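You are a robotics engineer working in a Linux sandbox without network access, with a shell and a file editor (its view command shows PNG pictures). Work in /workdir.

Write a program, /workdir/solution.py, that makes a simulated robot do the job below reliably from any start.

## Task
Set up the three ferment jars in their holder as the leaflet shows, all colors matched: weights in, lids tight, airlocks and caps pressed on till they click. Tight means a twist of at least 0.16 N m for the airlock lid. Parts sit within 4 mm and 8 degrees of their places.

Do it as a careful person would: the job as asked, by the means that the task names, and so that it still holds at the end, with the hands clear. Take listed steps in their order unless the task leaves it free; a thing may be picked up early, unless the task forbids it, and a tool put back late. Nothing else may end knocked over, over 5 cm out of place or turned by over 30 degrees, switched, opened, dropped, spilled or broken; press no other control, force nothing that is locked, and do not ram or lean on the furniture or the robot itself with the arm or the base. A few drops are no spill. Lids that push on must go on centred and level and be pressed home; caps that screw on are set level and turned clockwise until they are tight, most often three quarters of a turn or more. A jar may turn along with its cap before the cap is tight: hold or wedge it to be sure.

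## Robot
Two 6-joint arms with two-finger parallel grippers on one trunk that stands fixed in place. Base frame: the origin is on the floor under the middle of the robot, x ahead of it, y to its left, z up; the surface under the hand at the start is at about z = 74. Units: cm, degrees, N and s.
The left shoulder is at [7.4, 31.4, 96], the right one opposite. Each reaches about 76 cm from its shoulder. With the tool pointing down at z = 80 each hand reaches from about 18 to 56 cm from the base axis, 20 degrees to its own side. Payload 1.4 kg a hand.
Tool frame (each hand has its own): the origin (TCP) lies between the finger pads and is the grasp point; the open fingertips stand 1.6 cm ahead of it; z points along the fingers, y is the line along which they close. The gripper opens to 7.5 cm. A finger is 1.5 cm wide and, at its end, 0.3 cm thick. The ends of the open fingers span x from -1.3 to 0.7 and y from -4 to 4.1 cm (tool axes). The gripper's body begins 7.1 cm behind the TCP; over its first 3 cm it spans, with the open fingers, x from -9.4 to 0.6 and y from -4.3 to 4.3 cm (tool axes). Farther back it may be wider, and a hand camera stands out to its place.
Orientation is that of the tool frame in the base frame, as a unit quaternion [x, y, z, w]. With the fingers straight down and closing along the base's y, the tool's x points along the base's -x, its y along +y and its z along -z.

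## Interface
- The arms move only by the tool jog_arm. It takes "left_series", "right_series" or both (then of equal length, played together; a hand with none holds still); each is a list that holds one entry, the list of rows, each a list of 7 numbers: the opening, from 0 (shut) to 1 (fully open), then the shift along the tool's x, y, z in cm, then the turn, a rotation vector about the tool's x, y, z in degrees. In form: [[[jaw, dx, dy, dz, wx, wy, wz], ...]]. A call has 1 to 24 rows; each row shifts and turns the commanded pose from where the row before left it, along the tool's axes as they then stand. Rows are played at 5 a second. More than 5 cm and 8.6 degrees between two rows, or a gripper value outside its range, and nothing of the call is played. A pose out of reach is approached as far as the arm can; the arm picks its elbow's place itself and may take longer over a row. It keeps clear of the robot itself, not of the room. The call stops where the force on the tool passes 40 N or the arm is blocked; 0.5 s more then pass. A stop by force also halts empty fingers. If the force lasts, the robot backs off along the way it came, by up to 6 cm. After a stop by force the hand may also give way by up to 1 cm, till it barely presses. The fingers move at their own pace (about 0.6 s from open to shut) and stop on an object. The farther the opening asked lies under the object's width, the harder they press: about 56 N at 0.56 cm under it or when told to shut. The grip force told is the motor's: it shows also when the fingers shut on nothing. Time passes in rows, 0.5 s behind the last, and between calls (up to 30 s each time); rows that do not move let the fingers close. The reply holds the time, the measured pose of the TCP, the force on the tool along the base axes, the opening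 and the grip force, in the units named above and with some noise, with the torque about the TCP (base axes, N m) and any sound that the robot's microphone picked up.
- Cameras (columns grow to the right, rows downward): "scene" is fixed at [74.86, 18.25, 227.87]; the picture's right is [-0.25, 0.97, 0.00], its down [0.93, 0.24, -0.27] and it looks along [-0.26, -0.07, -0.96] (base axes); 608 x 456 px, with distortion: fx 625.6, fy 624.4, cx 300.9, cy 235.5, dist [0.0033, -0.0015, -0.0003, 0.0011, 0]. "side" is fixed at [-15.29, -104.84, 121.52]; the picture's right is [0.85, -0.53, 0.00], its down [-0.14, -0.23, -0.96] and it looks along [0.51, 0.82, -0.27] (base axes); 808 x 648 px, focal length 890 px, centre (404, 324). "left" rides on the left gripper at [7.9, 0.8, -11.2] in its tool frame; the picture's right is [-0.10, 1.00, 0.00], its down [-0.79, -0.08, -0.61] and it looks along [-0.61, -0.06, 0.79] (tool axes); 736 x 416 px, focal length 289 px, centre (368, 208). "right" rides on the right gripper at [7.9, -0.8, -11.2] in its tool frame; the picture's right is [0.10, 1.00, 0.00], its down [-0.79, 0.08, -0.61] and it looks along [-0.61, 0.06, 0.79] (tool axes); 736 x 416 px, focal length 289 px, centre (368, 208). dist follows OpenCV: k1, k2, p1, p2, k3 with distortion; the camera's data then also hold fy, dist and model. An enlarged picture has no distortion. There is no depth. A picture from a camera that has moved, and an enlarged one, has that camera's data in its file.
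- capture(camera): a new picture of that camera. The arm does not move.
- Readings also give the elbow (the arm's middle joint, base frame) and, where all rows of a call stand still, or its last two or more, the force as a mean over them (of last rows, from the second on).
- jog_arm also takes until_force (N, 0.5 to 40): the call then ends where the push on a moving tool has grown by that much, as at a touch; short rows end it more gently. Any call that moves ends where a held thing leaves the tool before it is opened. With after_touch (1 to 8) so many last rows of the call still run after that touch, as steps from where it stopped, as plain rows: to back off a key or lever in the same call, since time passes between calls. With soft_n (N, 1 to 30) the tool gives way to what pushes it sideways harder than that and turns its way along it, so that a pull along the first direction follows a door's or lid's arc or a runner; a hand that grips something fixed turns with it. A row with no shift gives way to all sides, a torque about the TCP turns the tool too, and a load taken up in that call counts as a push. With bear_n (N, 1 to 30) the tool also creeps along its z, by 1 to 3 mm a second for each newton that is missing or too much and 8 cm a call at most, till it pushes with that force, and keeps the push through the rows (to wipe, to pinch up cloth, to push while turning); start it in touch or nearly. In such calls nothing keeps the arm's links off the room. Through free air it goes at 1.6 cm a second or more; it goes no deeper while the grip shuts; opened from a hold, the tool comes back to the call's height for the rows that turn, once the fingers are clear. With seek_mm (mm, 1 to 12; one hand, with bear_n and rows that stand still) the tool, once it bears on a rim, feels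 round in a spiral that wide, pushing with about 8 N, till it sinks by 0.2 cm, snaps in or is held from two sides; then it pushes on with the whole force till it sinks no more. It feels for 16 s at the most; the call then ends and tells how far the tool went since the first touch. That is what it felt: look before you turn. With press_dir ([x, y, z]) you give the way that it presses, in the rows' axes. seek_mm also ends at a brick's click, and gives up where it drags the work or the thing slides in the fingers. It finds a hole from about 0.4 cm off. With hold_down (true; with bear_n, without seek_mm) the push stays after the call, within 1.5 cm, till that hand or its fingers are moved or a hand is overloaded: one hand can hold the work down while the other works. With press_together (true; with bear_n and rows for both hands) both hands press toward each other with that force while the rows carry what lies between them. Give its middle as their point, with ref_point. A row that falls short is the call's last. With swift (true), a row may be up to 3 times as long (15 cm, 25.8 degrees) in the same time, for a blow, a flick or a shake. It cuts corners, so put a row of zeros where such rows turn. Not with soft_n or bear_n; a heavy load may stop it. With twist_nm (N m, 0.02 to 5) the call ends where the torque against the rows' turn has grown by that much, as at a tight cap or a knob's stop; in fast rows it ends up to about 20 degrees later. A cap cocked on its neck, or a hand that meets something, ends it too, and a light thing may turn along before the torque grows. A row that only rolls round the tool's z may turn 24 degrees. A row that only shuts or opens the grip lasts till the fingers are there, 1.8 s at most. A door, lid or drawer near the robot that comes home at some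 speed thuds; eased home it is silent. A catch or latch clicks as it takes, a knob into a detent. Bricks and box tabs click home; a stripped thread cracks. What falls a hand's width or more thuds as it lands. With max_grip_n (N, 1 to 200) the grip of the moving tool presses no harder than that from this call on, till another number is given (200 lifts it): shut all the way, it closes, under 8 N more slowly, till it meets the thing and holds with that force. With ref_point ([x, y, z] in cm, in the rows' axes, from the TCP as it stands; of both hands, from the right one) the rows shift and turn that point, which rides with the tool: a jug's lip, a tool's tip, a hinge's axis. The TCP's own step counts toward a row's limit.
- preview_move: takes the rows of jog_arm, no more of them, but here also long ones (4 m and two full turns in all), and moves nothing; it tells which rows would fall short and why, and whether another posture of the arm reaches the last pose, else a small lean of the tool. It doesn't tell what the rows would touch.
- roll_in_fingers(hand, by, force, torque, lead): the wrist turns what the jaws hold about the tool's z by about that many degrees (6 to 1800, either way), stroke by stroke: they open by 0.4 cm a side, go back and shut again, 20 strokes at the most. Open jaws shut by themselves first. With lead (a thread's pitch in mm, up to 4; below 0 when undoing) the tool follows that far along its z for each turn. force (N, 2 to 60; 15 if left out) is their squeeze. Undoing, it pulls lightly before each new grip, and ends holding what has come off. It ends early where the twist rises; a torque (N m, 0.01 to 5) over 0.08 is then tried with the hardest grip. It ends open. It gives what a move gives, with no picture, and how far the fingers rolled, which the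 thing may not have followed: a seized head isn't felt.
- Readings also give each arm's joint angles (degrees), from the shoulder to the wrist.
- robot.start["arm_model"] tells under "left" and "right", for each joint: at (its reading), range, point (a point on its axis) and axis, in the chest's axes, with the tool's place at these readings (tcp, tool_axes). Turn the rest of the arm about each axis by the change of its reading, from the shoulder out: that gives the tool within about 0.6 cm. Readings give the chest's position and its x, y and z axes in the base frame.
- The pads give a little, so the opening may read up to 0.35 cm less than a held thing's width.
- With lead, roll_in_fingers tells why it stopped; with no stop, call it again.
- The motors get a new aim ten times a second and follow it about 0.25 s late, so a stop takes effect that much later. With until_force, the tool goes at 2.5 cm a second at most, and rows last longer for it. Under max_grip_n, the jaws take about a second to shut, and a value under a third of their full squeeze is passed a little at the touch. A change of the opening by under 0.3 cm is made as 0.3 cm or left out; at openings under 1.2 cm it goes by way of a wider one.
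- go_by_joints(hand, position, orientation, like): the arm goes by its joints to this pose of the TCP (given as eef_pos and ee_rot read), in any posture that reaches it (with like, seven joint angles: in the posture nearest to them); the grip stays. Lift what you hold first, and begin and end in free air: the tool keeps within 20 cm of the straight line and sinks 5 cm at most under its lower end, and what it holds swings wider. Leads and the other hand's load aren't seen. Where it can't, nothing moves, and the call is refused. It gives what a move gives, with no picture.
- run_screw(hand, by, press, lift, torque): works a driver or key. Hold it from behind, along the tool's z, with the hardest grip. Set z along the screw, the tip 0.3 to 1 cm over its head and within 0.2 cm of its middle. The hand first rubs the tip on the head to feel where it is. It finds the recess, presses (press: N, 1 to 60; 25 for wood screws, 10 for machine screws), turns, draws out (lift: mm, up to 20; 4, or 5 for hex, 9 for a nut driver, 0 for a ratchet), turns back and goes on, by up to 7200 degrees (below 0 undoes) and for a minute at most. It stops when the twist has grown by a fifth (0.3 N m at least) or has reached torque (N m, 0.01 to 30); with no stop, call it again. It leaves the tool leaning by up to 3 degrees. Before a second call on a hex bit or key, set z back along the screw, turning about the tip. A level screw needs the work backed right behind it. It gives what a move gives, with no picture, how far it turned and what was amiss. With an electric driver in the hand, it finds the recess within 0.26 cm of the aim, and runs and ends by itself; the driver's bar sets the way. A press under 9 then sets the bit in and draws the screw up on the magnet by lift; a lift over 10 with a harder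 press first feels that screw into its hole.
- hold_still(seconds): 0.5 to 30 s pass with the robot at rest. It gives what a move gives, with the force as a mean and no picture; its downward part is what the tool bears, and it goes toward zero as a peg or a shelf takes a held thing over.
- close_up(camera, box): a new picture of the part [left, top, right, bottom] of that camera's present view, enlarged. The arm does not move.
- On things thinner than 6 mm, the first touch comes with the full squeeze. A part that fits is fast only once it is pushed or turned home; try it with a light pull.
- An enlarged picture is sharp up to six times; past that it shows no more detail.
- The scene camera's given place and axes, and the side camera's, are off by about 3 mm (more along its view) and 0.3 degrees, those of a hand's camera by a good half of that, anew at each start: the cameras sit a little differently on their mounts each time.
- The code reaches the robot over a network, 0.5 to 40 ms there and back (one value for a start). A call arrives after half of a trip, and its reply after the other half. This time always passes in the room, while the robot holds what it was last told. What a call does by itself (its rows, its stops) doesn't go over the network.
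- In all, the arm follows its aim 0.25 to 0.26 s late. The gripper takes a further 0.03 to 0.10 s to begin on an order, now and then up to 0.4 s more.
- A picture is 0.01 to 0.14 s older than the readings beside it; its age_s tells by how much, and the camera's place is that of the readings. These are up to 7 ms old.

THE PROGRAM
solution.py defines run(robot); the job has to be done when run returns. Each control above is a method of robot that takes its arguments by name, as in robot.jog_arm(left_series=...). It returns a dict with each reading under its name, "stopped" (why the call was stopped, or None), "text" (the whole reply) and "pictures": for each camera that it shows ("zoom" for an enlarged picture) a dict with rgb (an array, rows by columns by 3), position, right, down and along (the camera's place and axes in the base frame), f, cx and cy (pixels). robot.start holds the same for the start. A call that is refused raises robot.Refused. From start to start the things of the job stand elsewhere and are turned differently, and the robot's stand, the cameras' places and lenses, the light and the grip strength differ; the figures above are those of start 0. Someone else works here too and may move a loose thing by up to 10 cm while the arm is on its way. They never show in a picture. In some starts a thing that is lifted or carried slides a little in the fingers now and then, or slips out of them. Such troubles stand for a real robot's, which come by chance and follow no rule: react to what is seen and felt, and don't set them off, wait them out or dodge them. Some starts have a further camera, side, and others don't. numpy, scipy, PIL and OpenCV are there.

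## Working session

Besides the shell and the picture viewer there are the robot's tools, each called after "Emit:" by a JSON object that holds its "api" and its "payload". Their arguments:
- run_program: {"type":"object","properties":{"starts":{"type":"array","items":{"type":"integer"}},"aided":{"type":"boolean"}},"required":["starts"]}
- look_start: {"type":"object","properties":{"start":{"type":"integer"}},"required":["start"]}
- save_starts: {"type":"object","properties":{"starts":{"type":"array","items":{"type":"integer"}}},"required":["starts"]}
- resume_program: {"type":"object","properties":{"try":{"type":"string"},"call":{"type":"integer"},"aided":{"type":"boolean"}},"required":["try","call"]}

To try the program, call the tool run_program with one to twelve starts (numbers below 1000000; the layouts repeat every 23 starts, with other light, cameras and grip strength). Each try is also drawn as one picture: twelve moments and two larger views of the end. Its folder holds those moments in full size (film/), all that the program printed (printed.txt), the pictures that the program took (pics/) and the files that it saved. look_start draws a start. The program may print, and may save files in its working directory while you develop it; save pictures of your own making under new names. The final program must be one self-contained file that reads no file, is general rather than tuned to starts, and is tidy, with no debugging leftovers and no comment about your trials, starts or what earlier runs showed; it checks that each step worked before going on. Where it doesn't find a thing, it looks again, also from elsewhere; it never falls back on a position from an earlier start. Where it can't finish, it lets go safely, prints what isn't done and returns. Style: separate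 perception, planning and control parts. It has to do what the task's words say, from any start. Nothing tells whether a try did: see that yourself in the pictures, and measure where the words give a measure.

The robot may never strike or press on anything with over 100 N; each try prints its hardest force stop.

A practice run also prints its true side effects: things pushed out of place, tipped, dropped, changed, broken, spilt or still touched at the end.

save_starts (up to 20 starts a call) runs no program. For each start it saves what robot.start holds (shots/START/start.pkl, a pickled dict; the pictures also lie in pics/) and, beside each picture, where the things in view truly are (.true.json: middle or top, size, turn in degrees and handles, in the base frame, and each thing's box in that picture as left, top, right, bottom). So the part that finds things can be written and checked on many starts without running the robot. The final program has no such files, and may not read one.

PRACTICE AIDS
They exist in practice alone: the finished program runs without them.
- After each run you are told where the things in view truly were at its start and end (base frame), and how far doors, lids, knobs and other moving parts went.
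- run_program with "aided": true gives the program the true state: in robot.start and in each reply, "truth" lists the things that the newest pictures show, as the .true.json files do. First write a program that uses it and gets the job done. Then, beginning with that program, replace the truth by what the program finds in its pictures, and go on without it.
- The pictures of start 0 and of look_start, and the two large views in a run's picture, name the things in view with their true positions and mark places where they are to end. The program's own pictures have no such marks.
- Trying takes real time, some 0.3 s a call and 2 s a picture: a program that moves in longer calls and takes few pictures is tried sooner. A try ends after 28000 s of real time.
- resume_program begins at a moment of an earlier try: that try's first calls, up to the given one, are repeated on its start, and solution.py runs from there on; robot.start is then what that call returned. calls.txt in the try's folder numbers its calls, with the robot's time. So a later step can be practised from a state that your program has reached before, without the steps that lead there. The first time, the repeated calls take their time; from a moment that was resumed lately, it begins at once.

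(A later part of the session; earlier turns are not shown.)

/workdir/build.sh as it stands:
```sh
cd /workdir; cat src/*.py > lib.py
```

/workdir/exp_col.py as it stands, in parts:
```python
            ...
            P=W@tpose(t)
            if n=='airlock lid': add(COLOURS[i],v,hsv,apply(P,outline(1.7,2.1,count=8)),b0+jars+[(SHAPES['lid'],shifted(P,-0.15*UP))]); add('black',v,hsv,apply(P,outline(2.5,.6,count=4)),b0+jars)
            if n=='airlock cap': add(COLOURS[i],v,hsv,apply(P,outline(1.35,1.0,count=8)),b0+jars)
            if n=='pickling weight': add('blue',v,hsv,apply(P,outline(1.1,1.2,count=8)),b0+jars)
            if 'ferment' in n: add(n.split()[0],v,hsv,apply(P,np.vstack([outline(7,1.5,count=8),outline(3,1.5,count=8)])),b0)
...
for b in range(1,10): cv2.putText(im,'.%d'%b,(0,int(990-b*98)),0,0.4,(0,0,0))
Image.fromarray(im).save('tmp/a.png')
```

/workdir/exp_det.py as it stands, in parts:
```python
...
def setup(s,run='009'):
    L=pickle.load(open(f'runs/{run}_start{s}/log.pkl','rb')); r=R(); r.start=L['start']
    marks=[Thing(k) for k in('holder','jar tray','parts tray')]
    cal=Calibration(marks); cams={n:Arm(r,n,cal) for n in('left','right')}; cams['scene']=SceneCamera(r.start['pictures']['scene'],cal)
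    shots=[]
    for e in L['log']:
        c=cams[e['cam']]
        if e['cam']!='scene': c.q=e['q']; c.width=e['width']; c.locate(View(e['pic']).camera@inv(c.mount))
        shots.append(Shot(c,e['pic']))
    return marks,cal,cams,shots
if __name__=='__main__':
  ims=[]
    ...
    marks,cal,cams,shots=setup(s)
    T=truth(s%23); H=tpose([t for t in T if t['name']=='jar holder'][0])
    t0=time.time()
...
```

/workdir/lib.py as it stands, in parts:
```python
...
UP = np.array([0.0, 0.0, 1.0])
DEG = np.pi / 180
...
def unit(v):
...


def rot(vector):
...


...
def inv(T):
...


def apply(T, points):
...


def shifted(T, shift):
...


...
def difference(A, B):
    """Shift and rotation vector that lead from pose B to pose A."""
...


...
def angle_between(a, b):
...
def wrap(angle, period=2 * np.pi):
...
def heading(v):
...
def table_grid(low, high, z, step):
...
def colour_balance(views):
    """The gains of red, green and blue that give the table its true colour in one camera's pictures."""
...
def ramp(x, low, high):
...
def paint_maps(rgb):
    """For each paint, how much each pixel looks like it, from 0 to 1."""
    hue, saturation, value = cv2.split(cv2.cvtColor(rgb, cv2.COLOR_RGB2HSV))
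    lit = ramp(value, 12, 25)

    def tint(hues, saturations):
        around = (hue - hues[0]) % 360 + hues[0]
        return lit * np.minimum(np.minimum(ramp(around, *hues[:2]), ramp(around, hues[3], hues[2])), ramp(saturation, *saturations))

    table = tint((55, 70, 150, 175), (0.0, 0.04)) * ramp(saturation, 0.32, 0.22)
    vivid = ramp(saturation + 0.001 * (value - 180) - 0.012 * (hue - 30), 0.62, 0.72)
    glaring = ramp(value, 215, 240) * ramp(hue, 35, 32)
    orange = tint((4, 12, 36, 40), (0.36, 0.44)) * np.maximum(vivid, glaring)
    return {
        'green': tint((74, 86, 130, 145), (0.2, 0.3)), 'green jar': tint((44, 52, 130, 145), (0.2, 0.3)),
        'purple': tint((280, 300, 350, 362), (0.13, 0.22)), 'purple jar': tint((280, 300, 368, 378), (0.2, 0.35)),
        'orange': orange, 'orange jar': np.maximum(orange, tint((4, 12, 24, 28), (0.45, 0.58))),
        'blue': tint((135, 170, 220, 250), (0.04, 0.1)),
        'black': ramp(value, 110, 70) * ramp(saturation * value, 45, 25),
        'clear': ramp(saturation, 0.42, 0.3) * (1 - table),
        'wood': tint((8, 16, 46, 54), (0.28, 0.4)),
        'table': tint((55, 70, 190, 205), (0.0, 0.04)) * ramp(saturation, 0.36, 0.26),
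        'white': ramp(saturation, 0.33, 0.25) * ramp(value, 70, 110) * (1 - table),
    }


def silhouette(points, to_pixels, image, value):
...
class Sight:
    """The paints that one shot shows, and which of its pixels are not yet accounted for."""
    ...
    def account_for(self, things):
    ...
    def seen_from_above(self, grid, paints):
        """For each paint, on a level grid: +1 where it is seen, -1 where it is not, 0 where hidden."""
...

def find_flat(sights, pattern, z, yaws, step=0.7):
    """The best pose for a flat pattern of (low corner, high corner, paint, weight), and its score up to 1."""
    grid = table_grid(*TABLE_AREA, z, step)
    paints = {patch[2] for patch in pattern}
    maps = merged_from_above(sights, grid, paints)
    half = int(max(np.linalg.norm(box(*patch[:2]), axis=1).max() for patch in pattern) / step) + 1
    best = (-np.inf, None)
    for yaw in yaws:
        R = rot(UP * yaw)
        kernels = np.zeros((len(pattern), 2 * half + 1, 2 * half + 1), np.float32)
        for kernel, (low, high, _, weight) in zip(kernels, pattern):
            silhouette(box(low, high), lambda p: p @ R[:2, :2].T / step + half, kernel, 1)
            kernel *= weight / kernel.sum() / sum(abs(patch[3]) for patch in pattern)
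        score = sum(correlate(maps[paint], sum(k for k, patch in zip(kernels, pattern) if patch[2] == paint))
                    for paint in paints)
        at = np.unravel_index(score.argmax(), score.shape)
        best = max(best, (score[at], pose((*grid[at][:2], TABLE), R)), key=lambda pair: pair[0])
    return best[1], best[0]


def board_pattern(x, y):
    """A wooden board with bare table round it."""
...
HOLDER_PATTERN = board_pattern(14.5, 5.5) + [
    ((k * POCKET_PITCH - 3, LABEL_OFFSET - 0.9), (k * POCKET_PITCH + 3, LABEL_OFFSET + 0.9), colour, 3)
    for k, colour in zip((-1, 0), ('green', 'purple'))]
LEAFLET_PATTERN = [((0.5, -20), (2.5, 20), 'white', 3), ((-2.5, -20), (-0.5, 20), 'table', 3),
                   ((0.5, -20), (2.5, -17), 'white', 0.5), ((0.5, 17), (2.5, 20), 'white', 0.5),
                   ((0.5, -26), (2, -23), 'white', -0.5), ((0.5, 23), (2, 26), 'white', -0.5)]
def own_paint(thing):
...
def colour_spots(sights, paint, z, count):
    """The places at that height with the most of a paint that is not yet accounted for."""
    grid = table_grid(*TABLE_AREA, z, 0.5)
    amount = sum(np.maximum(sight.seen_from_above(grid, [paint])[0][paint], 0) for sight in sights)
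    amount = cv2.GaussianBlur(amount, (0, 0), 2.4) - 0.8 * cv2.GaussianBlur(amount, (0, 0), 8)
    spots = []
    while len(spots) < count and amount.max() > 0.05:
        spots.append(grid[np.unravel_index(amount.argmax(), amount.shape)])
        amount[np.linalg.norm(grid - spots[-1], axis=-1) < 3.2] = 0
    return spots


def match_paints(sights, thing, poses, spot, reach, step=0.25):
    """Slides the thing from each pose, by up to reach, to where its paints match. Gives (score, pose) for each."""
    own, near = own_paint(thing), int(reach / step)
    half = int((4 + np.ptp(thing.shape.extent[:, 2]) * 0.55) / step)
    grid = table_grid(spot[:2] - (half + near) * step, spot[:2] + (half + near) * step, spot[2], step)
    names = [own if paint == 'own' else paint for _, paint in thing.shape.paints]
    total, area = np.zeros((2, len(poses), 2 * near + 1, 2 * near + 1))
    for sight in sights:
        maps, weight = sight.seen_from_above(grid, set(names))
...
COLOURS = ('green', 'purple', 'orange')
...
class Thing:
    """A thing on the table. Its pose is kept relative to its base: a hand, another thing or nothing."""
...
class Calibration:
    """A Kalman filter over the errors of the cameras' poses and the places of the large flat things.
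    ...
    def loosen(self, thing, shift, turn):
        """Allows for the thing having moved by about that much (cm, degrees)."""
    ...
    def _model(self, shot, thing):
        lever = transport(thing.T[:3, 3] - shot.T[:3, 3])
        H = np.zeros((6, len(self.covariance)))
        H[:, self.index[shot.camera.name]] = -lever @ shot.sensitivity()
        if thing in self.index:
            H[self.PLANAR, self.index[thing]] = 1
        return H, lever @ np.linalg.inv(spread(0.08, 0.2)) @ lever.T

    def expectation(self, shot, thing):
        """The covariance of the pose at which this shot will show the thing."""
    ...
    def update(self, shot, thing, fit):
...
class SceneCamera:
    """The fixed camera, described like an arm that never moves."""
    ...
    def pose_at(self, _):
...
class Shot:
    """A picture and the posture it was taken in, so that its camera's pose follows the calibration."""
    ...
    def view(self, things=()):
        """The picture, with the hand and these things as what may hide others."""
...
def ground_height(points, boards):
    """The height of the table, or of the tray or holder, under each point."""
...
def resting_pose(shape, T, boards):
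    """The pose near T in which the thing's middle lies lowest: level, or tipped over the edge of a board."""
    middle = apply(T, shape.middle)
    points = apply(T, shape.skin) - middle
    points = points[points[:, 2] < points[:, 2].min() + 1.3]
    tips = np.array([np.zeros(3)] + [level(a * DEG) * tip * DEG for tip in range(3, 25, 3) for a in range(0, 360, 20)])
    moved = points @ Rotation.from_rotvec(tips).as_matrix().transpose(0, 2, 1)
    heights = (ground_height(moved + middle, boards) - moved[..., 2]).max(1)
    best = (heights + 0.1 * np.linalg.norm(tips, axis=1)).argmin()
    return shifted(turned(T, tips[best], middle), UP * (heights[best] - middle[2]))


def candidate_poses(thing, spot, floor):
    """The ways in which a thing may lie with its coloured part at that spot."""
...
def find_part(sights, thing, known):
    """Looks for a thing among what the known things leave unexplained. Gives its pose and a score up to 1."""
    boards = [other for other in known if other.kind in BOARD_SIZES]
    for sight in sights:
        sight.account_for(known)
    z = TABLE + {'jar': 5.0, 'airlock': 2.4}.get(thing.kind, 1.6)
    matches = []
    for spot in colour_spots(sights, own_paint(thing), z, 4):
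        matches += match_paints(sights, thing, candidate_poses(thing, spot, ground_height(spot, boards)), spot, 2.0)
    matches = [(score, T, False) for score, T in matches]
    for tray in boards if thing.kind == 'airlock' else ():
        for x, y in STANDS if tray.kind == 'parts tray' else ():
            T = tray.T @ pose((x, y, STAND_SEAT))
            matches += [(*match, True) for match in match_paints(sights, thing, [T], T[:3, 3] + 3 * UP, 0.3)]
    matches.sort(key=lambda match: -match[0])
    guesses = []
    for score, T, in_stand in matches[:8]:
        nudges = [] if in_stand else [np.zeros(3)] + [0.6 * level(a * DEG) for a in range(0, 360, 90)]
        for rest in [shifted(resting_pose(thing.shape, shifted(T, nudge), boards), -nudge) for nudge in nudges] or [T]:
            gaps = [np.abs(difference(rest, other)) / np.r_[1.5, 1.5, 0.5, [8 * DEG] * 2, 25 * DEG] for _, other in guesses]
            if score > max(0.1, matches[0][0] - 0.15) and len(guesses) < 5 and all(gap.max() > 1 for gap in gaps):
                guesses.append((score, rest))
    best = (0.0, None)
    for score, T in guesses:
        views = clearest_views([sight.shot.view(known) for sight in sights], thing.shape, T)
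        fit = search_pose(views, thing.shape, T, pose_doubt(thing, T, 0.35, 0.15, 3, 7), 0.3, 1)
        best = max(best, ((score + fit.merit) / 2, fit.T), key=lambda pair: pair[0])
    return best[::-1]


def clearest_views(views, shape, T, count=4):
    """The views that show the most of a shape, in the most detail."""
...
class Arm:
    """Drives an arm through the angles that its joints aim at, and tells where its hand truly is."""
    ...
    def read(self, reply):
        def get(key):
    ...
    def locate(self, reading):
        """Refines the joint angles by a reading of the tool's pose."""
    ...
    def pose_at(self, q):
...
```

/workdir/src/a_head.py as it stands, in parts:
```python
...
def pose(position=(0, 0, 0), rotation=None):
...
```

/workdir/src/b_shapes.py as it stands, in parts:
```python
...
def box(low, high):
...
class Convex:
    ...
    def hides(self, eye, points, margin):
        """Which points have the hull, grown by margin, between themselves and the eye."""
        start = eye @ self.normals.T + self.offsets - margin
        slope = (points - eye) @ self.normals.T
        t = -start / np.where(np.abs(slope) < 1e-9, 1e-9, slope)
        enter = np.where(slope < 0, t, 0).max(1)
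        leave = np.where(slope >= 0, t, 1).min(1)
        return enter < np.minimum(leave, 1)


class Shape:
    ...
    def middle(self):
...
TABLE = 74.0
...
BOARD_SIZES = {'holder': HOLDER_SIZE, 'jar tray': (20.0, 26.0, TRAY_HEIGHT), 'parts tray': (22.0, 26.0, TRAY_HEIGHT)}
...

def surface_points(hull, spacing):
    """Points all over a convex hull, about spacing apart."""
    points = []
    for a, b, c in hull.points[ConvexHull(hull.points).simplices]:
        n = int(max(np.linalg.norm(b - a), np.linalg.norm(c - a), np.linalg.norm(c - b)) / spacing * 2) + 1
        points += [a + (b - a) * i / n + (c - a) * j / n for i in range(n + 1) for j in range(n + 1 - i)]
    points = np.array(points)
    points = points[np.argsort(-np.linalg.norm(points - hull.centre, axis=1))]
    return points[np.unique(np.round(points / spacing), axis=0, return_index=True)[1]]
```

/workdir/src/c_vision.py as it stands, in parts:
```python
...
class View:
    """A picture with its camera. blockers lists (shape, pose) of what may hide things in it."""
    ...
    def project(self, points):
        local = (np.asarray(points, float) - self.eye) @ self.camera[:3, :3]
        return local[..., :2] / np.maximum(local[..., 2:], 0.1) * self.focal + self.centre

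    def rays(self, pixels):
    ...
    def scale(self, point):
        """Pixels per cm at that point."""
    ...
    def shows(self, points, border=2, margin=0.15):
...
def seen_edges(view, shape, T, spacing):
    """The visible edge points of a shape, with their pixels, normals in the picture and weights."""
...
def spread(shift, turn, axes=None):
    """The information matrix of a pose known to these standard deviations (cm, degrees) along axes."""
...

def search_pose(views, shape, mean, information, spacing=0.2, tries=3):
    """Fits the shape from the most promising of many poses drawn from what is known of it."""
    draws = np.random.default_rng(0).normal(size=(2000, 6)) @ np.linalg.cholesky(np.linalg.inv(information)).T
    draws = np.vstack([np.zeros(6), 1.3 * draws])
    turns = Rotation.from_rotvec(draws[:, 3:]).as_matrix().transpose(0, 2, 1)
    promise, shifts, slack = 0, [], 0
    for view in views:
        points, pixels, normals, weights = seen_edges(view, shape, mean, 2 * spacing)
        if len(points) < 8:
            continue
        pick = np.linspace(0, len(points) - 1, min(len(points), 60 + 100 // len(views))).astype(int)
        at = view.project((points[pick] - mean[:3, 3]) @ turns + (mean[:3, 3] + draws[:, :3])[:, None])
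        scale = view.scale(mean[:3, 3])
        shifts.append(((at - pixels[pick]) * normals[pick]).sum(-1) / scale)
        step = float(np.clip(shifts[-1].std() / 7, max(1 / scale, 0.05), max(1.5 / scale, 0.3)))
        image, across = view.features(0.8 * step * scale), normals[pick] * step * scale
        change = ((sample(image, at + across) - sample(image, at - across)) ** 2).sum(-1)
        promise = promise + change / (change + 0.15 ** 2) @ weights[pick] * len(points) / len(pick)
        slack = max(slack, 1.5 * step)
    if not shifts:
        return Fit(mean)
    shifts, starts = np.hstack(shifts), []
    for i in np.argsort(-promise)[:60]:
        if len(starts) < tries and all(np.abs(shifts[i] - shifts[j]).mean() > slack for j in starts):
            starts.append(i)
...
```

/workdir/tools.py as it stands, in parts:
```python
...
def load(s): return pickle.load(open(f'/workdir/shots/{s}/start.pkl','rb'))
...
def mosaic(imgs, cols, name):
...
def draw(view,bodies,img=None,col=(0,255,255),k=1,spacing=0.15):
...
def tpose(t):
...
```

View /workdir/tmp/b.png

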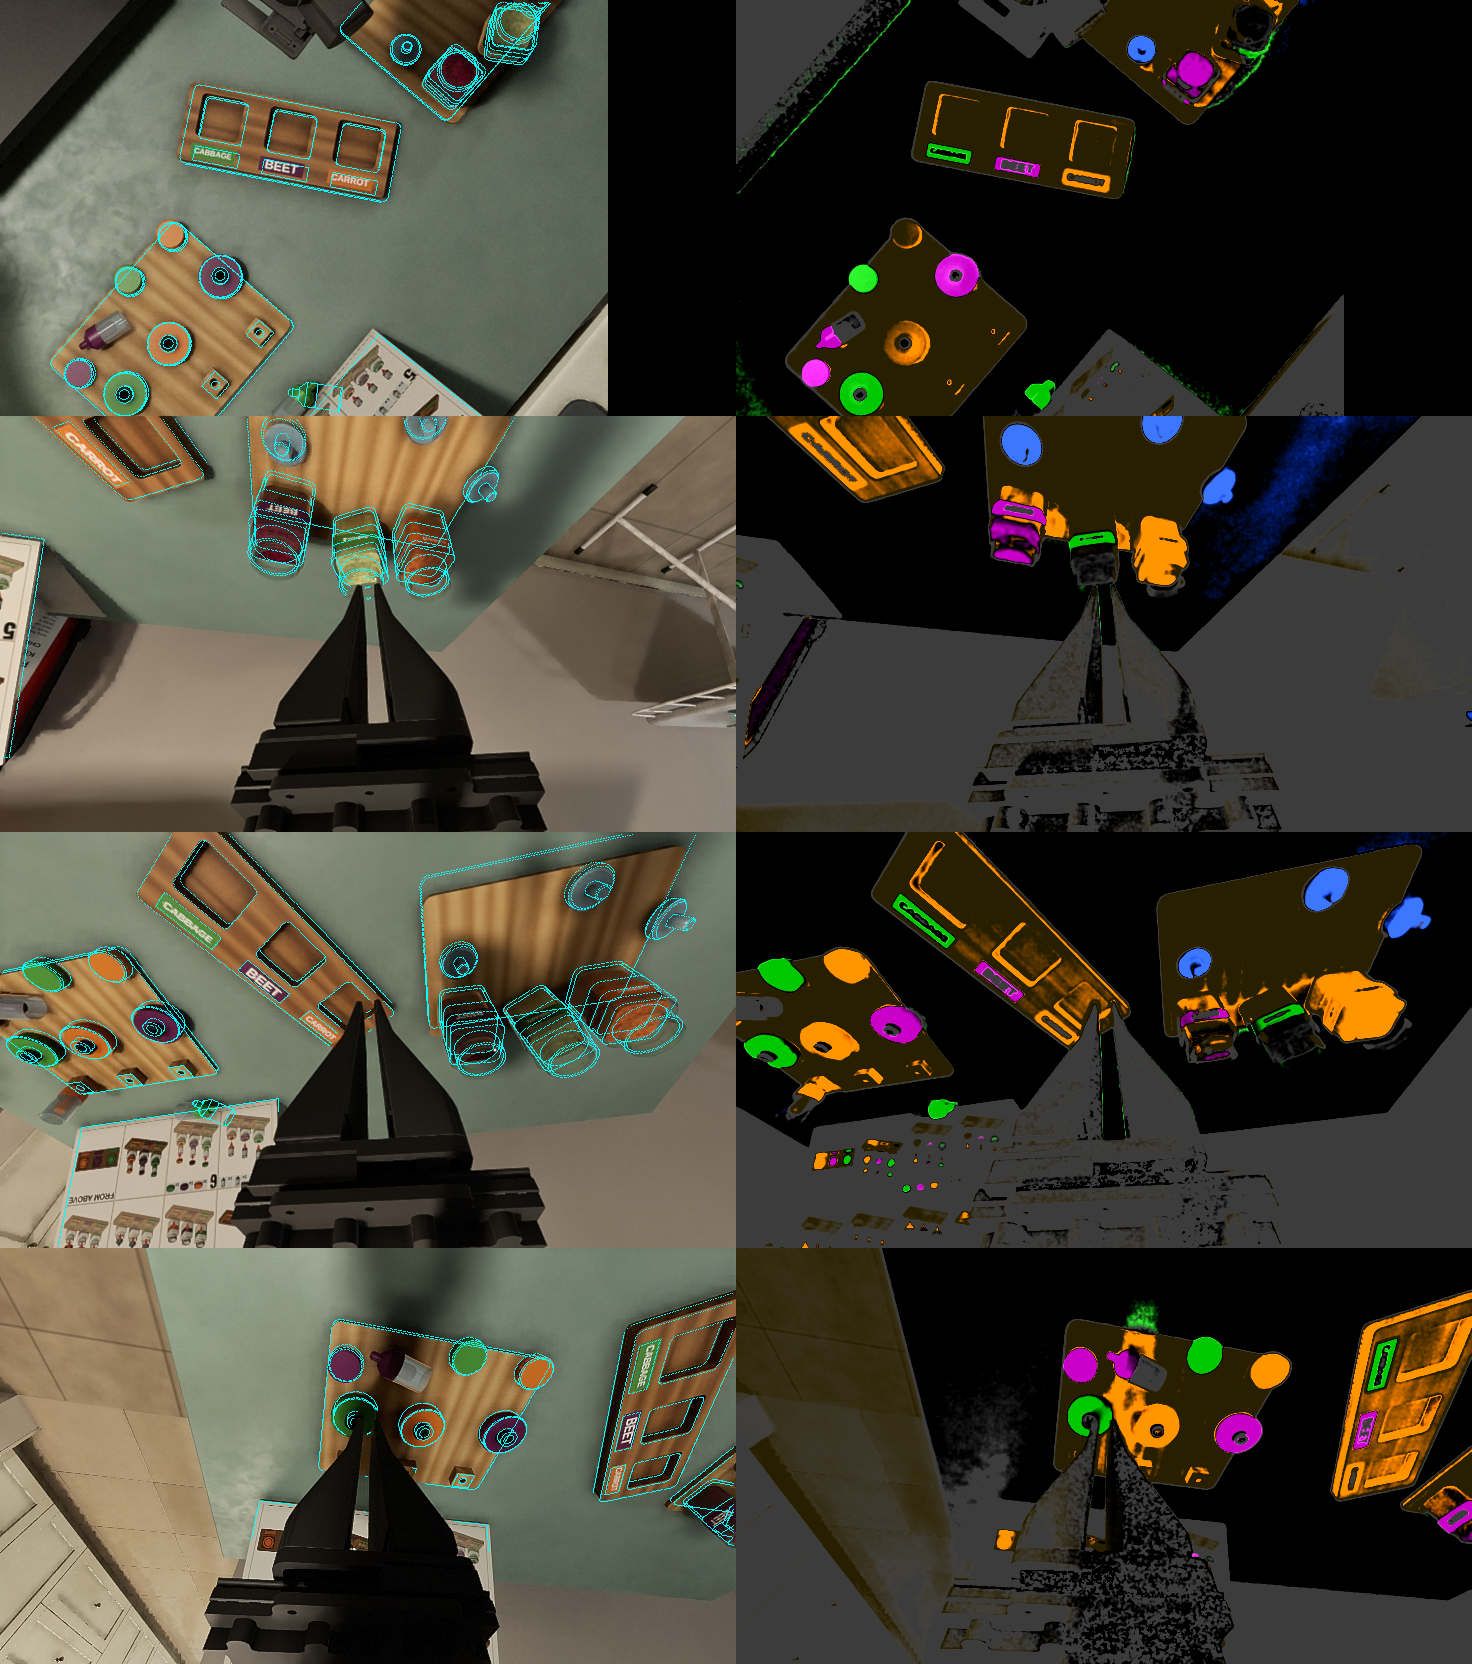

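```bash
cd /workdir && cat > /tmp/m.py <<'E'
import sys; sys.path.insert(0,'/workdir')
from exp_det import *
s=23
marks,cal,cams,shots=setup(s); err,Ts,gains=pickle.load(open(f'tmp/cal{s}.pkl','rb'))
for n in err: cal.errors[n][:]=err[n]
for m,T in zip(marks,Ts): m.T=T
S=[Sight(x,gains[x.camera.name]) for x in shots]
th=Thing('airlock','purple'); print(colour_spots(S,'purple',76.4,6))
spot=np.array([40.8,-22.4,76.4])
for x in S:
    r=match_paints([x],th,candidate_poses(th,spot,74.8),spot,2.0); print(x.shot.camera.name,np.array([a for a,_ in r]))
# shadowed wood statistics
for x,pts in ((S[7],[(385,150),(390,170),(380,190)]),(S[7],[(420,165),(538,125)]),(S[3],[(325,110),(290,65),(420,130),(420,105)])):
    hsv=cv2.cvtColor(cv2.GaussianBlur(x.view.rgb.astype('f4'),(0,0),.8)*gains[x.shot.camera.name].astype('f4'),cv2.COLOR_RGB2HSV)
    print([hsv[y,u] for u,y in pts])
E
python3 /tmp/m.py
```

```text
[array([47. , -4. , 76.4]), array([ 42. , -27.5,  76.4]), array([49. , -6.5, 76.4]), array([54. , 37.5, 76.4]), array([45.5, -7. , 76.4]), array([ 40.5, -23. ,  76.4])]
scene [0.   0.   0.   0.08 0.18 0.24 0.15 0.   0.   0.   0.   0.   0.   0.   0.   0.   0.   0.   0.   0.   0.   0.   0.   0.  ]
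scene [0.   0.   0.   0.07 0.17 0.23 0.15 0.   0.   0.   0.   0.   0.   0.   0.   0.   0.   0.   0.   0.   0.   0.   0.   0.  ]
scene [0. 0. 0. 0. 0. 0. 0. 0. 0. 0. 0. 0. 0. 0. 0. 0. 0. 0. 0. 0. 0. 0. 0. 0.]
left [0. 0. 0. 0. 0. 0. 0. 0. 0. 0. 0. 0. 0. 0. 0. 0. 0. 0. 0. 0. 0. 0. 0. 0.]
left [ 0.14  0.2   0.25  0.29  0.31  0.17 -0.03 -0.08  0.    0.    0.    0.    0.    0.    0.    0.    0.    0.    0.    0.    0.    0.    0.05  0.08]
left [-0.14 -0.13 -0.07 -0.04  0.02  0.1   0.07 -0.03 -0.08 -0.1  -0.14 -0.17 -0.13 -0.12 -0.12 -0.12 -0.06  0.    0.12  0.18  0.22  0.05 -0.06 -0.11]
right [0. 0. 0. 0. 0. 0. 0. 0. 0. 0. 0. 0. 0. 0. 0. 0. 0. 0. 0. 0. 0. 0. 0. 0.]
right [-0.21 -0.21 -0.18 -0.07  0.07  0.14  0.04 -0.08 -0.11 -0.16 -0.15 -0.15 -0.15 -0.16 -0.19 -0.23 -0.38 -0.44 -0.44 -0.42 -0.44 -0.41 -0.35 -0.26]
right [0. 0. 0. 0. 0. 0. 0. 0. 0. 0. 0. 0. 0. 0. 0. 0. 0. 0. 0. 0. 0. 0. 0. 0.]
[array([27.27,  0.88, 39.3 ], dtype=float32), array([22.17,  0.87, 31.92], dtype=float32), array([49.15,  0.37,  7.19], dtype=float32)]
[array([ 22.08,   0.89, 162.77], dtype=float32), array([ 25.61,   0.83, 197.96], dtype=float32)]
[array([25.78,  0.86, 32.32], dtype=float32), array([ 30.58,   0.53, 158.45], dtype=float32), array([19.12,  0.79, 94.12], dtype=float32), array([23.06,  0.82, 92.35], dtype=float32)]
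```

```bash
cd /workdir && cat > /tmp/m.py <<'E'
import sys; sys.path.insert(0,'/workdir')
from exp_det import *
s=23
marks,cal,cams,shots=setup(s); err,Ts,gains=pickle.load(open(f'tmp/cal{s}.pkl','rb'))
m=marks[1]; m.T=pose((48.5,44.5,74)); ims=[]
for x in shots[1:3]:
    f=search_pose([x.view()],m.shape,m.T,np.linalg.inv(cal.expectation(x,m)),0.5); print(f.T[:3,3],f.score)
    ims.append(draw(x.view(),[(m.shape,f.T)]))
mosaic(ims,2,'tmp/b.png')
E
python3 /tmp/m.py
```

```text
[48.46 44.46 74.5 ] 0.6855977251102046
[48.4  44.4  74.82] 0.6704797523066761
```

View /workdir/tmp/b.png

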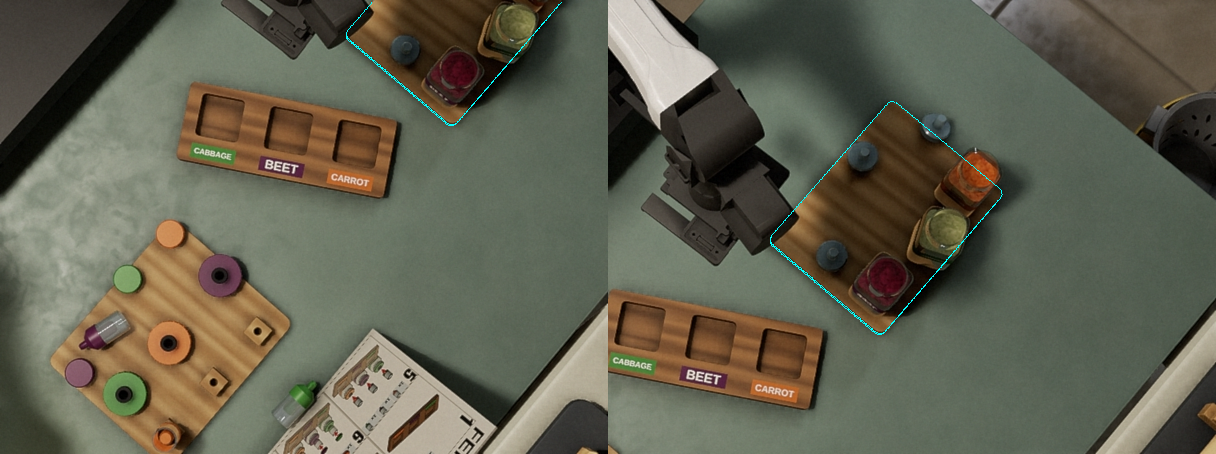

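```bash
cd /workdir && python3 - <<'E'
s=open('src/b_shapes.py').read()
i=s.index('def surface_points')
s=s[:i]+'''def surface_points(hull, spacing):
    """Points all over a convex hull, about spacing apart."""
    points = []
    for a, b, c in hull.points[ConvexHull(hull.points).simplices]:
        n = int(max(np.linalg.norm(b - a), np.linalg.norm(c - a), np.linalg.norm(c - b)) / spacing * 2) + 1
        i, j = np.triu_indices(n + 1)
        points.append(a + np.outer(i, b - a) / n + np.outer(n - j, c - a) / n)
    points = np.vstack(points)
    points = points[np.argsort(-np.linalg.norm(points - hull.centre, axis=1))]
    return points[np.unique(np.round(points / spacing) @ (1, 1e3, 1e6), return_index=True)[1]]
'''
s=s.replace('''        start = eye @ self.normals.T + self.offsets - margin
''','''        towards = self.centre - eye
        if not len(points) or np.linalg.norm(np.cross(unit(points - eye), towards), axis=1).min() > self.radius + 0.5:
            return np.zeros(len(points), bool)
        start = eye @ self.normals.T + self.offsets - margin
''')
open('src/b_shapes.py','w').write(s)

s=open('src/d_detect.py').read()
s=s.replace('''        return lit * np.minimum(np.minimum(ramp(around, *hues[:2]), ramp(around, hues[3], hues[2])), ramp(saturation, *saturations))
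''','''        fits = np.minimum(ramp(around, *hues[:2]), ramp(around, hues[3], hues[2]))
        return np.minimum(fits, ramp(saturation, *saturations))
''').replace("    lit = ramp(value, 12, 25)\n","")
s=s.replace("    return {\n        'green': tint","    maps = {\n        'green': tint")
s=s.replace("        'black': ramp(value, 110, 70) * ramp(saturation * value, 45, 25),\n","")
s=s.replace('''* (1 - table),
    }
''','''* (1 - table),
    }
    for paint in maps:
        lit = ramp(value, 40, 80) if paint.startswith('orange') else ramp(value, 14, 32)
        maps[paint] = 0.35 + (maps[paint] - 0.35) * lit
    return {**maps, 'black': ramp(value, 110, 70) * ramp(saturation * value, 45, 25)}
''')
s=s.replace("def find_flat(sights, pattern, z, yaws, step=0.7):","def find_flat(sights, pattern, z, yaws, taken=(), step=0.7):")
s=s.replace('''        at = np.unravel_index(score.argmax(), score.shape)
        best = max''','''        for T in taken:
            score[np.linalg.norm(grid - T[:3, 3], axis=-1) < 15] = -1
        at = np.unravel_index(score.argmax(), score.shape)
        best = max''')
s=s.replace('''    amount = sum(np.maximum(sight.seen_from_above(grid, [paint])[0][paint], 0) for sight in sights)
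''','''    seen = [sight.seen_from_above(grid, [paint]) for sight in sights]
    amount = sum(np.maximum(maps[paint], 0) for maps, _ in seen) / (sum(weight for _, weight in seen) + 1)
''').replace("amount.max() > 0.05","amount.max() > 0.02")
i=s.index('def match_paints')
s=s[:i]+'''def match_paints(sights, thing, poses, spot, reach, step=0.3):
    """Slides the thing from each pose, by up to reach, to where its paints match. Gives (score, pose) for each."""
    own, near = own_paint(thing), int(reach / step)
    half = int((4 + 1.1 * thing.shape.middle[2]) / step)
    grid = table_grid(spot[:2] - (half + near) * step, spot[:2] + (half + near) * step, spot[2], step)
    names = [own if paint == 'own' else paint for _, paint in thing.shape.paints]
    regions = [[apply(T, points) for points, _ in thing.shape.paints] for T in poses]
    total, area = np.zeros((2, len(poses), (2 * near + 1) ** 2))
    for sight in sights:
        maps, weight = sight.seen_from_above(grid, set(names))
        eye = sight.view.eye
        if weight[half:-half, half:-half].max() < 0.1:
            continue

        def to_cells(points):
            flat = eye + (points - eye) * (spot[2] - eye[2]) / np.minimum(points[:, 2:] - eye[2], -1)
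            return (flat - spot)[:, :2] / step + half

        def summed(image, masks):
            used = masks.any(0)
            windows = np.lib.stride_tricks.sliding_window_view(image, used.shape)[:, :, used]
            return masks[:, used].astype(np.float32) @ windows.reshape(total.shape[1], -1).T * step ** 2 * unit(eye - spot)[2]

        drawn = np.zeros((len(poses), 2 * half + 1, 2 * half + 1), np.uint8)
        for image, posed in zip(drawn, regions):
            for points, name in zip(posed, names):
                silhouette(points, to_cells, image, names.index(name) + 1)
        shares = {name: (drawn == names.index(name) + 1) * (0.3 if name == 'clear' else 1) for name in names}
        around = np.array([cv2.dilate(image, np.ones((5, 5))) > 0 for image in drawn]) & (drawn == 0)
        score = sum(summed(maps[name], share) for name, share in shares.items()) - summed(np.maximum(maps[own], 0), around)
        seen = summed(weight, sum(shares.values()))
        if sight.shot.hand is None:
            seen = seen * ramp(score / (seen + 0.1), -0.6, -0.2)
            score = np.maximum(score, -0.2 * seen)
        total, area = total + score, area + seen
    scores = total / (area + 0.5 * np.pi * thing.shape.radius ** 2)
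    return [(score.max(), shifted(T, (np.r_[divmod(score.argmax(), 2 * near + 1)[::-1], near] - near) * step))
            for T, score in zip(poses, scores)]
'''
open('src/d_detect.py','w').write(s)

s=open('src/c_vision.py').read()
s=s.replace("spacing=0.2, tries=3):","spacing=0.2, tries=3, count=1500):").replace("size=(2000, 6)","size=(count, 6)")
s=s.replace('''        local = (np.asarray(points, float) - self.eye) @ self.camera[:3, :3]
        return local[..., :2] / np.maximum(local[..., 2:], 0.1) * self.focal + self.centre
''','''        R = self.camera[:3, :3]
        x, y, z = R.T @ np.reshape(points, (-1, 3)).T - (self.eye @ R)[:, None]
        z = np.maximum(z, 0.1)
        pixels = np.stack([x / z * self.focal[0] + self.centre[0], y / z * self.focal[1] + self.centre[1]], -1)
        return pixels.reshape(np.shape(points)[:-1] + (2,))
''')
open('src/c_vision.py','w').write(s)

s=open('src/e_model.py').read()
s=s.replace("        return H, lever @ np.linalg.inv(spread(0.08, 0.2)) @ lever.T","        play = spread(0.08, 0.2) if shot.hand else spread(0.03, 0.02)\n        return H, lever @ np.linalg.inv(play) @ lever.T")
s=s.replace('''    points = points[points[:, 2] < points[:, 2].min() + 1.3]
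''','''    points = points[points[:, 2] < points[:, 2].min() + 1.3]
    ground = ground_height(points + middle, boards)
    if np.ptp(ground) == 0:
        return shifted(T, UP * (ground[0] - points[:, 2].min() - middle[2]))
    points = points[::len(points) // 250 + 1]
''').replace("for a in range(0, 360, 20)])","for a in range(0, 360, 30)])")
s=s.replace('''    for score, T, in_stand in matches[:8]:
        nudges''','''    for score, T, in_stand in matches[:6]:
        if score < max(0.05, matches[0][0] - 0.1):
            break
        nudges''').replace("if score > max(0.1, matches[0][0] - 0.15) and len(guesses) < 5","if len(guesses) < 5").replace("own_paint(thing), z, 4)","own_paint(thing), z, 5)").replace("0.3, 1)\n","0.3, 1, 400)\n")
s+='''

class World:
    """The things of the job, each with its pose once it has been found."""

    KINDS = ('jar', 'weight', 'lid', 'airlock', 'cap')

    def __init__(self):
        self.holder, self.leaflet = Thing('holder'), Thing('leaflet')
        self.trays = [Thing('parts tray'), Thing('jar tray')]
        self.boards = [self.holder, *self.trays]
        self.parts = {kind: [Thing(kind, None if kind == 'weight' else colour) for colour in COLOURS]
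                      for kind in self.KINDS}
        self.things = [*self.boards, self.leaflet, *itertools.chain(*self.parts.values())]

    def known(self, but=()):
        return [thing for thing in self.things if thing.local is not None and thing not in but]

    def missing(self):
        return [thing for thing in self.things if thing.local is None]


class Eyes:
    """Takes pictures and keeps the world and the calibration up to date with them."""

    def __init__(self, robot, world, calibration):
        self.robot, self.world, self.calibration = robot, world, calibration
        self.scene = SceneCamera(robot.start['pictures']['scene'], calibration)
        self.gains = {}

    def shoot(self, camera, points=None, most=3.0):
        """A picture; enlarged, by most at the most, to what it takes to show these points."""
        if points is None:
            picture = self.robot.capture(camera=camera.name)['pictures'][camera.name]
        else:
            view = View(self.robot.start['pictures'][camera.name], camera.pose_at(camera.q) @ camera.mount)
            size = np.array(view.size, float)
            pixels = np.clip(view.project(points), 0, size)
            span = size * np.clip((np.ptp(pixels, axis=0) / size).max(), 1 / most, 1)
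            low = np.clip((pixels.min(0) + pixels.max(0) - span) / 2, 0, size - span)
            corners = [int(value) for value in np.r_[low, low + span]]
            picture = self.robot.close_up(camera=camera.name, box=corners)['pictures']['zoom']
        if camera is not self.scene:
            camera.locate(View(picture).camera @ inv(camera.mount))
        return Shot(camera, picture)

    def overview(self):
        """Enlarged pictures of the whole table from the fixed camera."""
        return [self.shoot(self.scene, box((22, y, TABLE), (76, y + 44, TABLE + 2)), 4) for y in (-52, -14, 24)]

    def sights(self, shots):
        for name in {shot.camera.name for shot in shots} - set(self.gains):
            self.gains[name] = colour_balance([shot.view() for shot in shots if shot.camera.name == name])
        return [Sight(shot, self.gains[shot.camera.name]) for shot in shots]

    def calibrate(self, shots, boards=None):
        """Refines the cameras' poses and the boards' places, beginning with the most telling pictures."""
        boards = [board for board in boards or self.world.boards if board.local is not None]
        pairs = []
        for shot, board in itertools.product(shots, boards):
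            length = seen_edges(shot.view(self.world.known([board])), board.shape, board.T, 1.0)[3].sum()
            pairs += [(length + 1000 * (shot.hand is None), shot, board)] * int(length > 35)
        scores = {}
        for _, shot, board in sorted(pairs, key=lambda pair: -pair[0]):
            doubt = self.calibration.expectation(shot, board)
            wide = np.sqrt(np.diag(doubt)[:2].max()) > 0.5
            fit = search_pose([shot.view(self.world.known([board]))], board.shape, board.T, np.linalg.inv(doubt),
                              0.5, *((3, 2000) if wide else (1, 300)))
            scores[board] = max(scores.get(board, 0), fit.merit)
            if fit.merit > 0.4 and fit.surprise < 30:
                self.calibration.update(shot, board, fit)
        return scores

    def find_boards(self, sights):
        """Finds those of the holder and the trays that are missing, with the camera that shows them best."""
        world = self.world
        cameras = [[s for s in sights if s.shot.camera.name == name] for name in ('scene', 'left', 'right')]
        for board in (board for board in world.boards if board.local is None):
            x, y, top = BOARD_SIZES[board.kind]
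            pattern, yaws = (HOLDER_PATTERN, 360) if board is world.holder else (board_pattern(x / 2, y / 2), 180)
            taken = [other.T for other in world.boards if other.local is not None]
            best = (None, 0.25)
            for own in filter(None, cameras):
                found = find_flat(own, pattern, TABLE + top, np.arange(0, yaws, 6) * DEG, taken)
                best = max(best, found, key=lambda pair: pair[1])
                if best[1] > 0.4:
                    break
            board.T = best[0]
            self.calibration.loosen(board, 1.0, 2.0)
        if all(tray.local is not None for tray in world.trays) and 'trays' not in self.gains:
            self.tell_trays_apart(sights)

    def tell_trays_apart(self, sights):
        """The trays differ in their width and in the stands that one of them has."""
        places, merits, poses = [tray.T for tray in self.world.trays], {}, {}
        for (i, tray), (j, place) in itertools.product(enumerate(self.world.trays), enumerate(places)):
            views = clearest_views([sight.shot.view() for sight in sights], tray.shape, place, 3)
            merits[i, j] = -1
            for T in (place @ pose(rotation=rot(UP * k * np.pi / 2)) for k in range(4)):
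                merit = sum(search_pose([view], tray.shape, T, spread((1, 1, 0.4), (1, 1, 2)), 0.6, 1, 500).score for view in views)
                if merit > merits[i, j]:
                    merits[i, j], poses[i, j] = merit, T
        swap = int(merits[0, 1] + merits[1, 0] > merits[0, 0] + merits[1, 1])
        for i, tray in enumerate(self.world.trays):
            tray.T = poses[i, i ^ swap]
        print(merits)

    def find_leaflet(self, sights):
        leaflet = self.world.leaflet
        near = [sight for sight in sights if sight.shot.hand]
        T, score = find_flat(near, LEAFLET_PATTERN, TABLE + 0.3, np.arange(-45, 46, 3) * DEG)
        if score > 0.3:
            views = clearest_views([sight.shot.view() for sight in near], leaflet.shape, T)
            leaflet.T = search_pose(views, leaflet.shape, T, spread((0.5, 1.5, 0.05), (0.1, 0.1, 1.5)), 1.0, 2, 600).T

    def find_parts(self, sights, parts):
        for part in sorted(parts, key=lambda part: -part.shape.radius):
            T, score = find_part(sights, part, self.world.known([part]))
            part.score = score
            if score > 0.2:
                part.base, part.T = None, T

    def make_out(self, shots):
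        """Finds whatever is still missing in these pictures."""
        world, sights = self.world, self.sights(shots)
        self.find_boards(sights)
        self.calibrate(shots)
        for sight in sights:
            sight.account_for(())
        if world.leaflet.local is None:
            self.find_leaflet(sights)
        self.find_parts(sights, [thing for thing in world.missing() if thing.kind in world.KINDS])
'''
open('src/e_model.py','w').write(s)
E
sh build.sh; cat > exp_parts.py <<'E'
import sys; sys.path.insert(0,'/workdir')
from tools import *
from lib import *
import time
np.set_printoptions(precision=2,suppress=True,linewidth=170)
class R: pass
def setup(s,run='009'):
    L=pickle.load(open(f'runs/{run}_start{s}/log.pkl','rb')); r=R(); r.start=L['start']
    w=World(); cal=Calibration(w.boards); eyes=Eyes(r,w,cal); cams={n:Arm(r,n,cal) for n in('left','right')}; cams['scene']=eyes.scene
    shots=[]
    for e in L['log']:
        c=cams[e['cam']]
        if e['cam']!='scene': c.q=e['q']; c.width=e['width']; c.locate(View(e['pic']).camera@inv(c.mount))
        shots.append(Shot(c,e['pic']))
    return w,eyes,shots,max([e['truth'] for e in L['log']],key=len)
def named(T):
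    cnt={}; out={}
    for t in T:
        n=t['name']; i=cnt[n]=cnt.get(n,-1)+1
        if 'ferment' in n: out[('jar',COLOURS[['cabbage','beet','carrot'].index(n.split()[0])])]=t
        elif n!='jar holder': out[({'pickling weight':'weight','airlock lid':'lid','airlock':'airlock','airlock cap':'cap'}[n],COLOURS[i])]=t
    return out
def report(w,T):
    W=w.holder.T@inv(tpose(T[0])); N=named(T); o=[]
    for kind in w.KINDS:
        for th in w.parts[kind]:
            if th.T is None: o.append(f'{th} NONE {th.score:.2f}'); continue
            m=apply(inv(W)@th.T,th.shape.middle)
            t=min([t for k,t in N.items() if k[0]==kind and th.colour in(None,k[1])],key=lambda t:np.linalg.norm(t['centre']-m))
            e=np.linalg.norm(m-t['centre']); tl=angle_between(th.T[:3,2],UP)/DEG-t['tilt']; ye=wrap(heading(th.T[:3,0])/DEG-t['yaw'],90) if kind=='jar' else (wrap(heading(th.T[:3,2])/DEG-t['yaw']+90,180) if t['tilt']>60 else 0)
            o.append('%s%.2f'%(kind[0],th.score)+('(%s %.1f/%.0f/%.0f)'%(th.colour,e,tl,ye) if e>.55 or abs(tl)>6 or abs(ye)>7 else ''))
    return ' '.join(o)
if __name__=='__main__':
  for s in map(int,sys.argv[1:]):
    w,eyes,shots,T=setup(s); t0=time.time(); eyes.make_out(shots)
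    print(s,difference(w.holder.T,tpose(T[0]))[[0,1,5]]/(1,1,DEG),[t.T[:2,3] for t in w.trays],(inv(w.trays[0].T)@w.leaflet.T)[:2,3],'t=%.1f'%(time.time()-t0))
    print('  ',report(w,T))
    mosaic([draw(x.view(),[(m.shape,m.T) for m in w.known()])[:416] for x in (shots[1],shots[3],shots[4],shots[7],shots[6],shots[8])],2,'tmp/a.png')
E
python3 exp_parts.py 23 24 25 27 28 29 32 33
```

```text
{(0, 0): np.float64(1.8604944649359165), (0, 1): np.float64(1.5024476587602198), (1, 0): np.float64(1.5812805501876743), (1, 1): np.float64(1.87344062615768)}
23 [-0.58 -0.13 -0.09] [array([ 48.36, -16.46]), array([48.32, 44.19])] [20.45 -0.4 ] t=29.4
   j0.38 j0.37 j0.44 w0.42 w0.37 w0.32 l0.54 l0.54 l0.48 a0.39(green 2.5/4/-57) a0.28 orange airlock NONE 0.00 c0.58 c0.57 c0.59
{(0, 0): np.float64(1.038229236361439), (0, 1): np.float64(1.800726606809135), (1, 0): np.float64(1.706567491826009), (1, 1): np.float64(1.5636184714668175)}
24 [-0.23 -0.59  0.02] [array([ 53.69, -17.05]), array([53.8 , 43.67])] [20.28 -3.42] t=32.7
   j0.39 j0.32 j0.48 w0.39 w0.36 weight NONE 0.00 l0.53 l0.58 l0.52 a0.41 purple airlock NONE 0.00 a0.47 c0.51 c0.52 c0.62
{(0, 0): np.float64(1.6065049604415762), (0, 1): np.float64(1.2145949896572126), (1, 0): np.float64(1.5217918023146328), (1, 1): np.float64(1.2170104916482023)}
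25 [-0.02  0.01 -0.59] [array([ 53.86, -31.39]), array([53.9, 29.4])] [17.68 -2.81] t=29.6
   j0.33 j0.35 j0.52 w0.34 w0.32 w0.31 l0.50 l0.49 l0.53 a0.29 a0.28 orange airlock NONE 0.00 c0.53 c0.49 c0.62
{(0, 0): np.float64(1.6312649761104288), (0, 1): np.float64(1.1942647254846834), (1, 0): np.float64(1.5317484312592053), (1, 1): np.float64(1.5229904269854617)}
27 [-0.16 -0.05 -0.29] [array([ 53.6 , -16.42]), array([52.63, 43.88])] [18.96 -6.9 ] t=29.7
   j0.41 j0.37 j0.49 w0.45 w0.43 w0.39 l0.50 l0.55 l0.50 a0.35(green 1.3/4/79) a0.24 a0.49 c0.56 c0.51 c0.51
{(0, 0): np.float64(1.9919664366759193), (0, 1): np.float64(1.2021545372405198), (1, 0): np.float64(1.7588326468919857), (1, 1): np.float64(1.6351640209635074)}
28 [ 0.58 -0.13 -0.09] [array([ 49.49, -11.51]), array([49.48, 49.38])] [17.14  3.52] t=32.0
   j0.48 j0.33 j0.39 w0.37 w0.32 w0.31 l0.54 l0.55 l0.52 a0.21(green 56.3/0/-17) a0.28 a0.39 c0.54 c0.55 c0.49
{(0, 0): np.float64(2.006725438459763), (0, 1): np.float64(1.0882515775158952), (1, 0): np.float64(1.8331280013425335), (1, 1): np.float64(1.29200232908397)}
29 [-0.23 -0.55  0.33] [array([ 53.21, -16.65]), array([53.67, 43.76])] [ 18.71 -13.59] t=33.0
   j0.38(green 0.5/-2/9) j0.39 j0.43 w0.44 w0.39 w0.37 l0.52 l0.55 l0.54 a0.33(green 1.9/-3/67) a0.38(purple 0.7/1/1) orange airlock NONE 0.00 c0.53 c0.56 c0.59
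{(0, 0): np.float64(1.6480695586985246), (0, 1): np.float64(1.073495458255501), (1, 0): np.float64(1.5115610594771218), (1, 1): np.float64(1.2680675354426103)}
32 [-0.23 -0.21 -0.2 ] [array([ 53.47, -18.34]), array([53.72, 44.14])] [14.96 -1.52] t=35.9
   j0.35 j0.37 j0.46 w0.42 w0.40 w0.39 l0.43 l0.61 l0.39 a0.26(green 1.8/-4/66) a0.27 orange airlock NONE 0.00 c0.50 c0.48 c0.62
{(0, 0): np.float64(1.8787651632094304), (0, 1): np.float64(1.3108735235926359), (1, 0): np.float64(1.5929905454375928), (1, 1): np.float64(1.8806688584783688)}
33 [-0.03 -0.09  0.26] [array([ 48.91, -31.56]), array([48.62, 30.08])] [18.8  -9.53] t=35.1
   j0.42 j0.40 j0.46(orange 0.5/-7/-5) w0.45 w0.44 w0.42 l0.53 l0.51 l0.54 a0.27(green 2.4/-0/85) a0.45 a0.28 c0.52 c0.55 c0.53
```

```bash
cd /workdir && sed -i '/print(merits)/d' src/e_model.py && sh build.sh && cat > /tmp/m.py <<'E'
import sys; sys.path.insert(0,'/workdir')
from exp_parts import *
ims=[]
for s,col in ((23,'green'),(23,'orange'),(24,'purple'),(28,'green'),(25,'orange')):
    try: w,eyes,shots,T=pickle.load(open(f'tmp/w{s}.pkl','rb'))
    except Exception:
        w,eyes,shots,T=setup(s); eyes.make_out(shots); eyes.robot=None
        for x in shots: x._view._features={}; x.camera.robot=None
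        pickle.dump((w,eyes,shots,T),open(f'tmp/w{s}.pkl','wb'))
    th=[t for t in w.parts['airlock'] if t.colour==col][0]; t=named(T)[('airlock',col)]; c=apply(w.holder.T@inv(tpose(T[0])),t['centre'])
    S=eyes.sights(shots)
    for x in S: x.account_for(w.known([th]))
    print(s,col,c,[p[:2] for p in colour_spots(S,col,76.4,6)])
    n=0
    for x in S:
        v=x.view
        if not v.shows(c[None])[0] or n==6: continue
        n+=1; u=v.project(c); r=v.scale(c)*6; M=np.array([[100/r,0,100-u[0]*100/r],[0,100/r,100-u[1]*100/r]])
        P=x.paints; im=np.dstack([P[col],P['clear']*.6,1-x.open])*255
        a=draw(v,[(th.shape,th.T)] if th.T is not None else [])
        ims.append(np.vstack([cv2.warpAffine(a,M,(200,200)),cv2.warpAffine(im.astype('u1'),M,(200,200))]))
    ims+=[ims[0]*0]*(6-n)
mosaic(ims,6,'tmp/b.png')
E
python3 /tmp/m.py
```

```text
23 green [ 66.58 -11.27  75.6 ] [array([66. , -9.5]), array([ 63.5, -11.5]), array([ 68.5, -11.5]), array([63.5, -7.5])]
23 orange [ 56.36 -25.65  78.7 ] [array([ 56.5, -26. ]), array([48., 19.]), array([51., 24.]), array([39.5, 14.5]), array([39., 11.]), array([ 54.5, -23.5])]
24 purple [ 61.78 -17.09  78.7 ] [array([ 62., -18.]), array([ 60. , -20.5])]
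28 green [56.24 -7.35 76.4 ] [array([58., -8.]), array([17.5, 31.5]), array([18.5, 28. ]), array([ 16. , -39.5]), array([ 19., -28.]), array([65.5, 41.5])]
25 orange [ 64.36 -35.12  76.3 ] [array([61. , 10.5]), array([ 67., -35.]), array([57.5, 10. ]), array([59.5,  7.5]), array([52.5,  8. ]), array([44.5,  3. ])]
```

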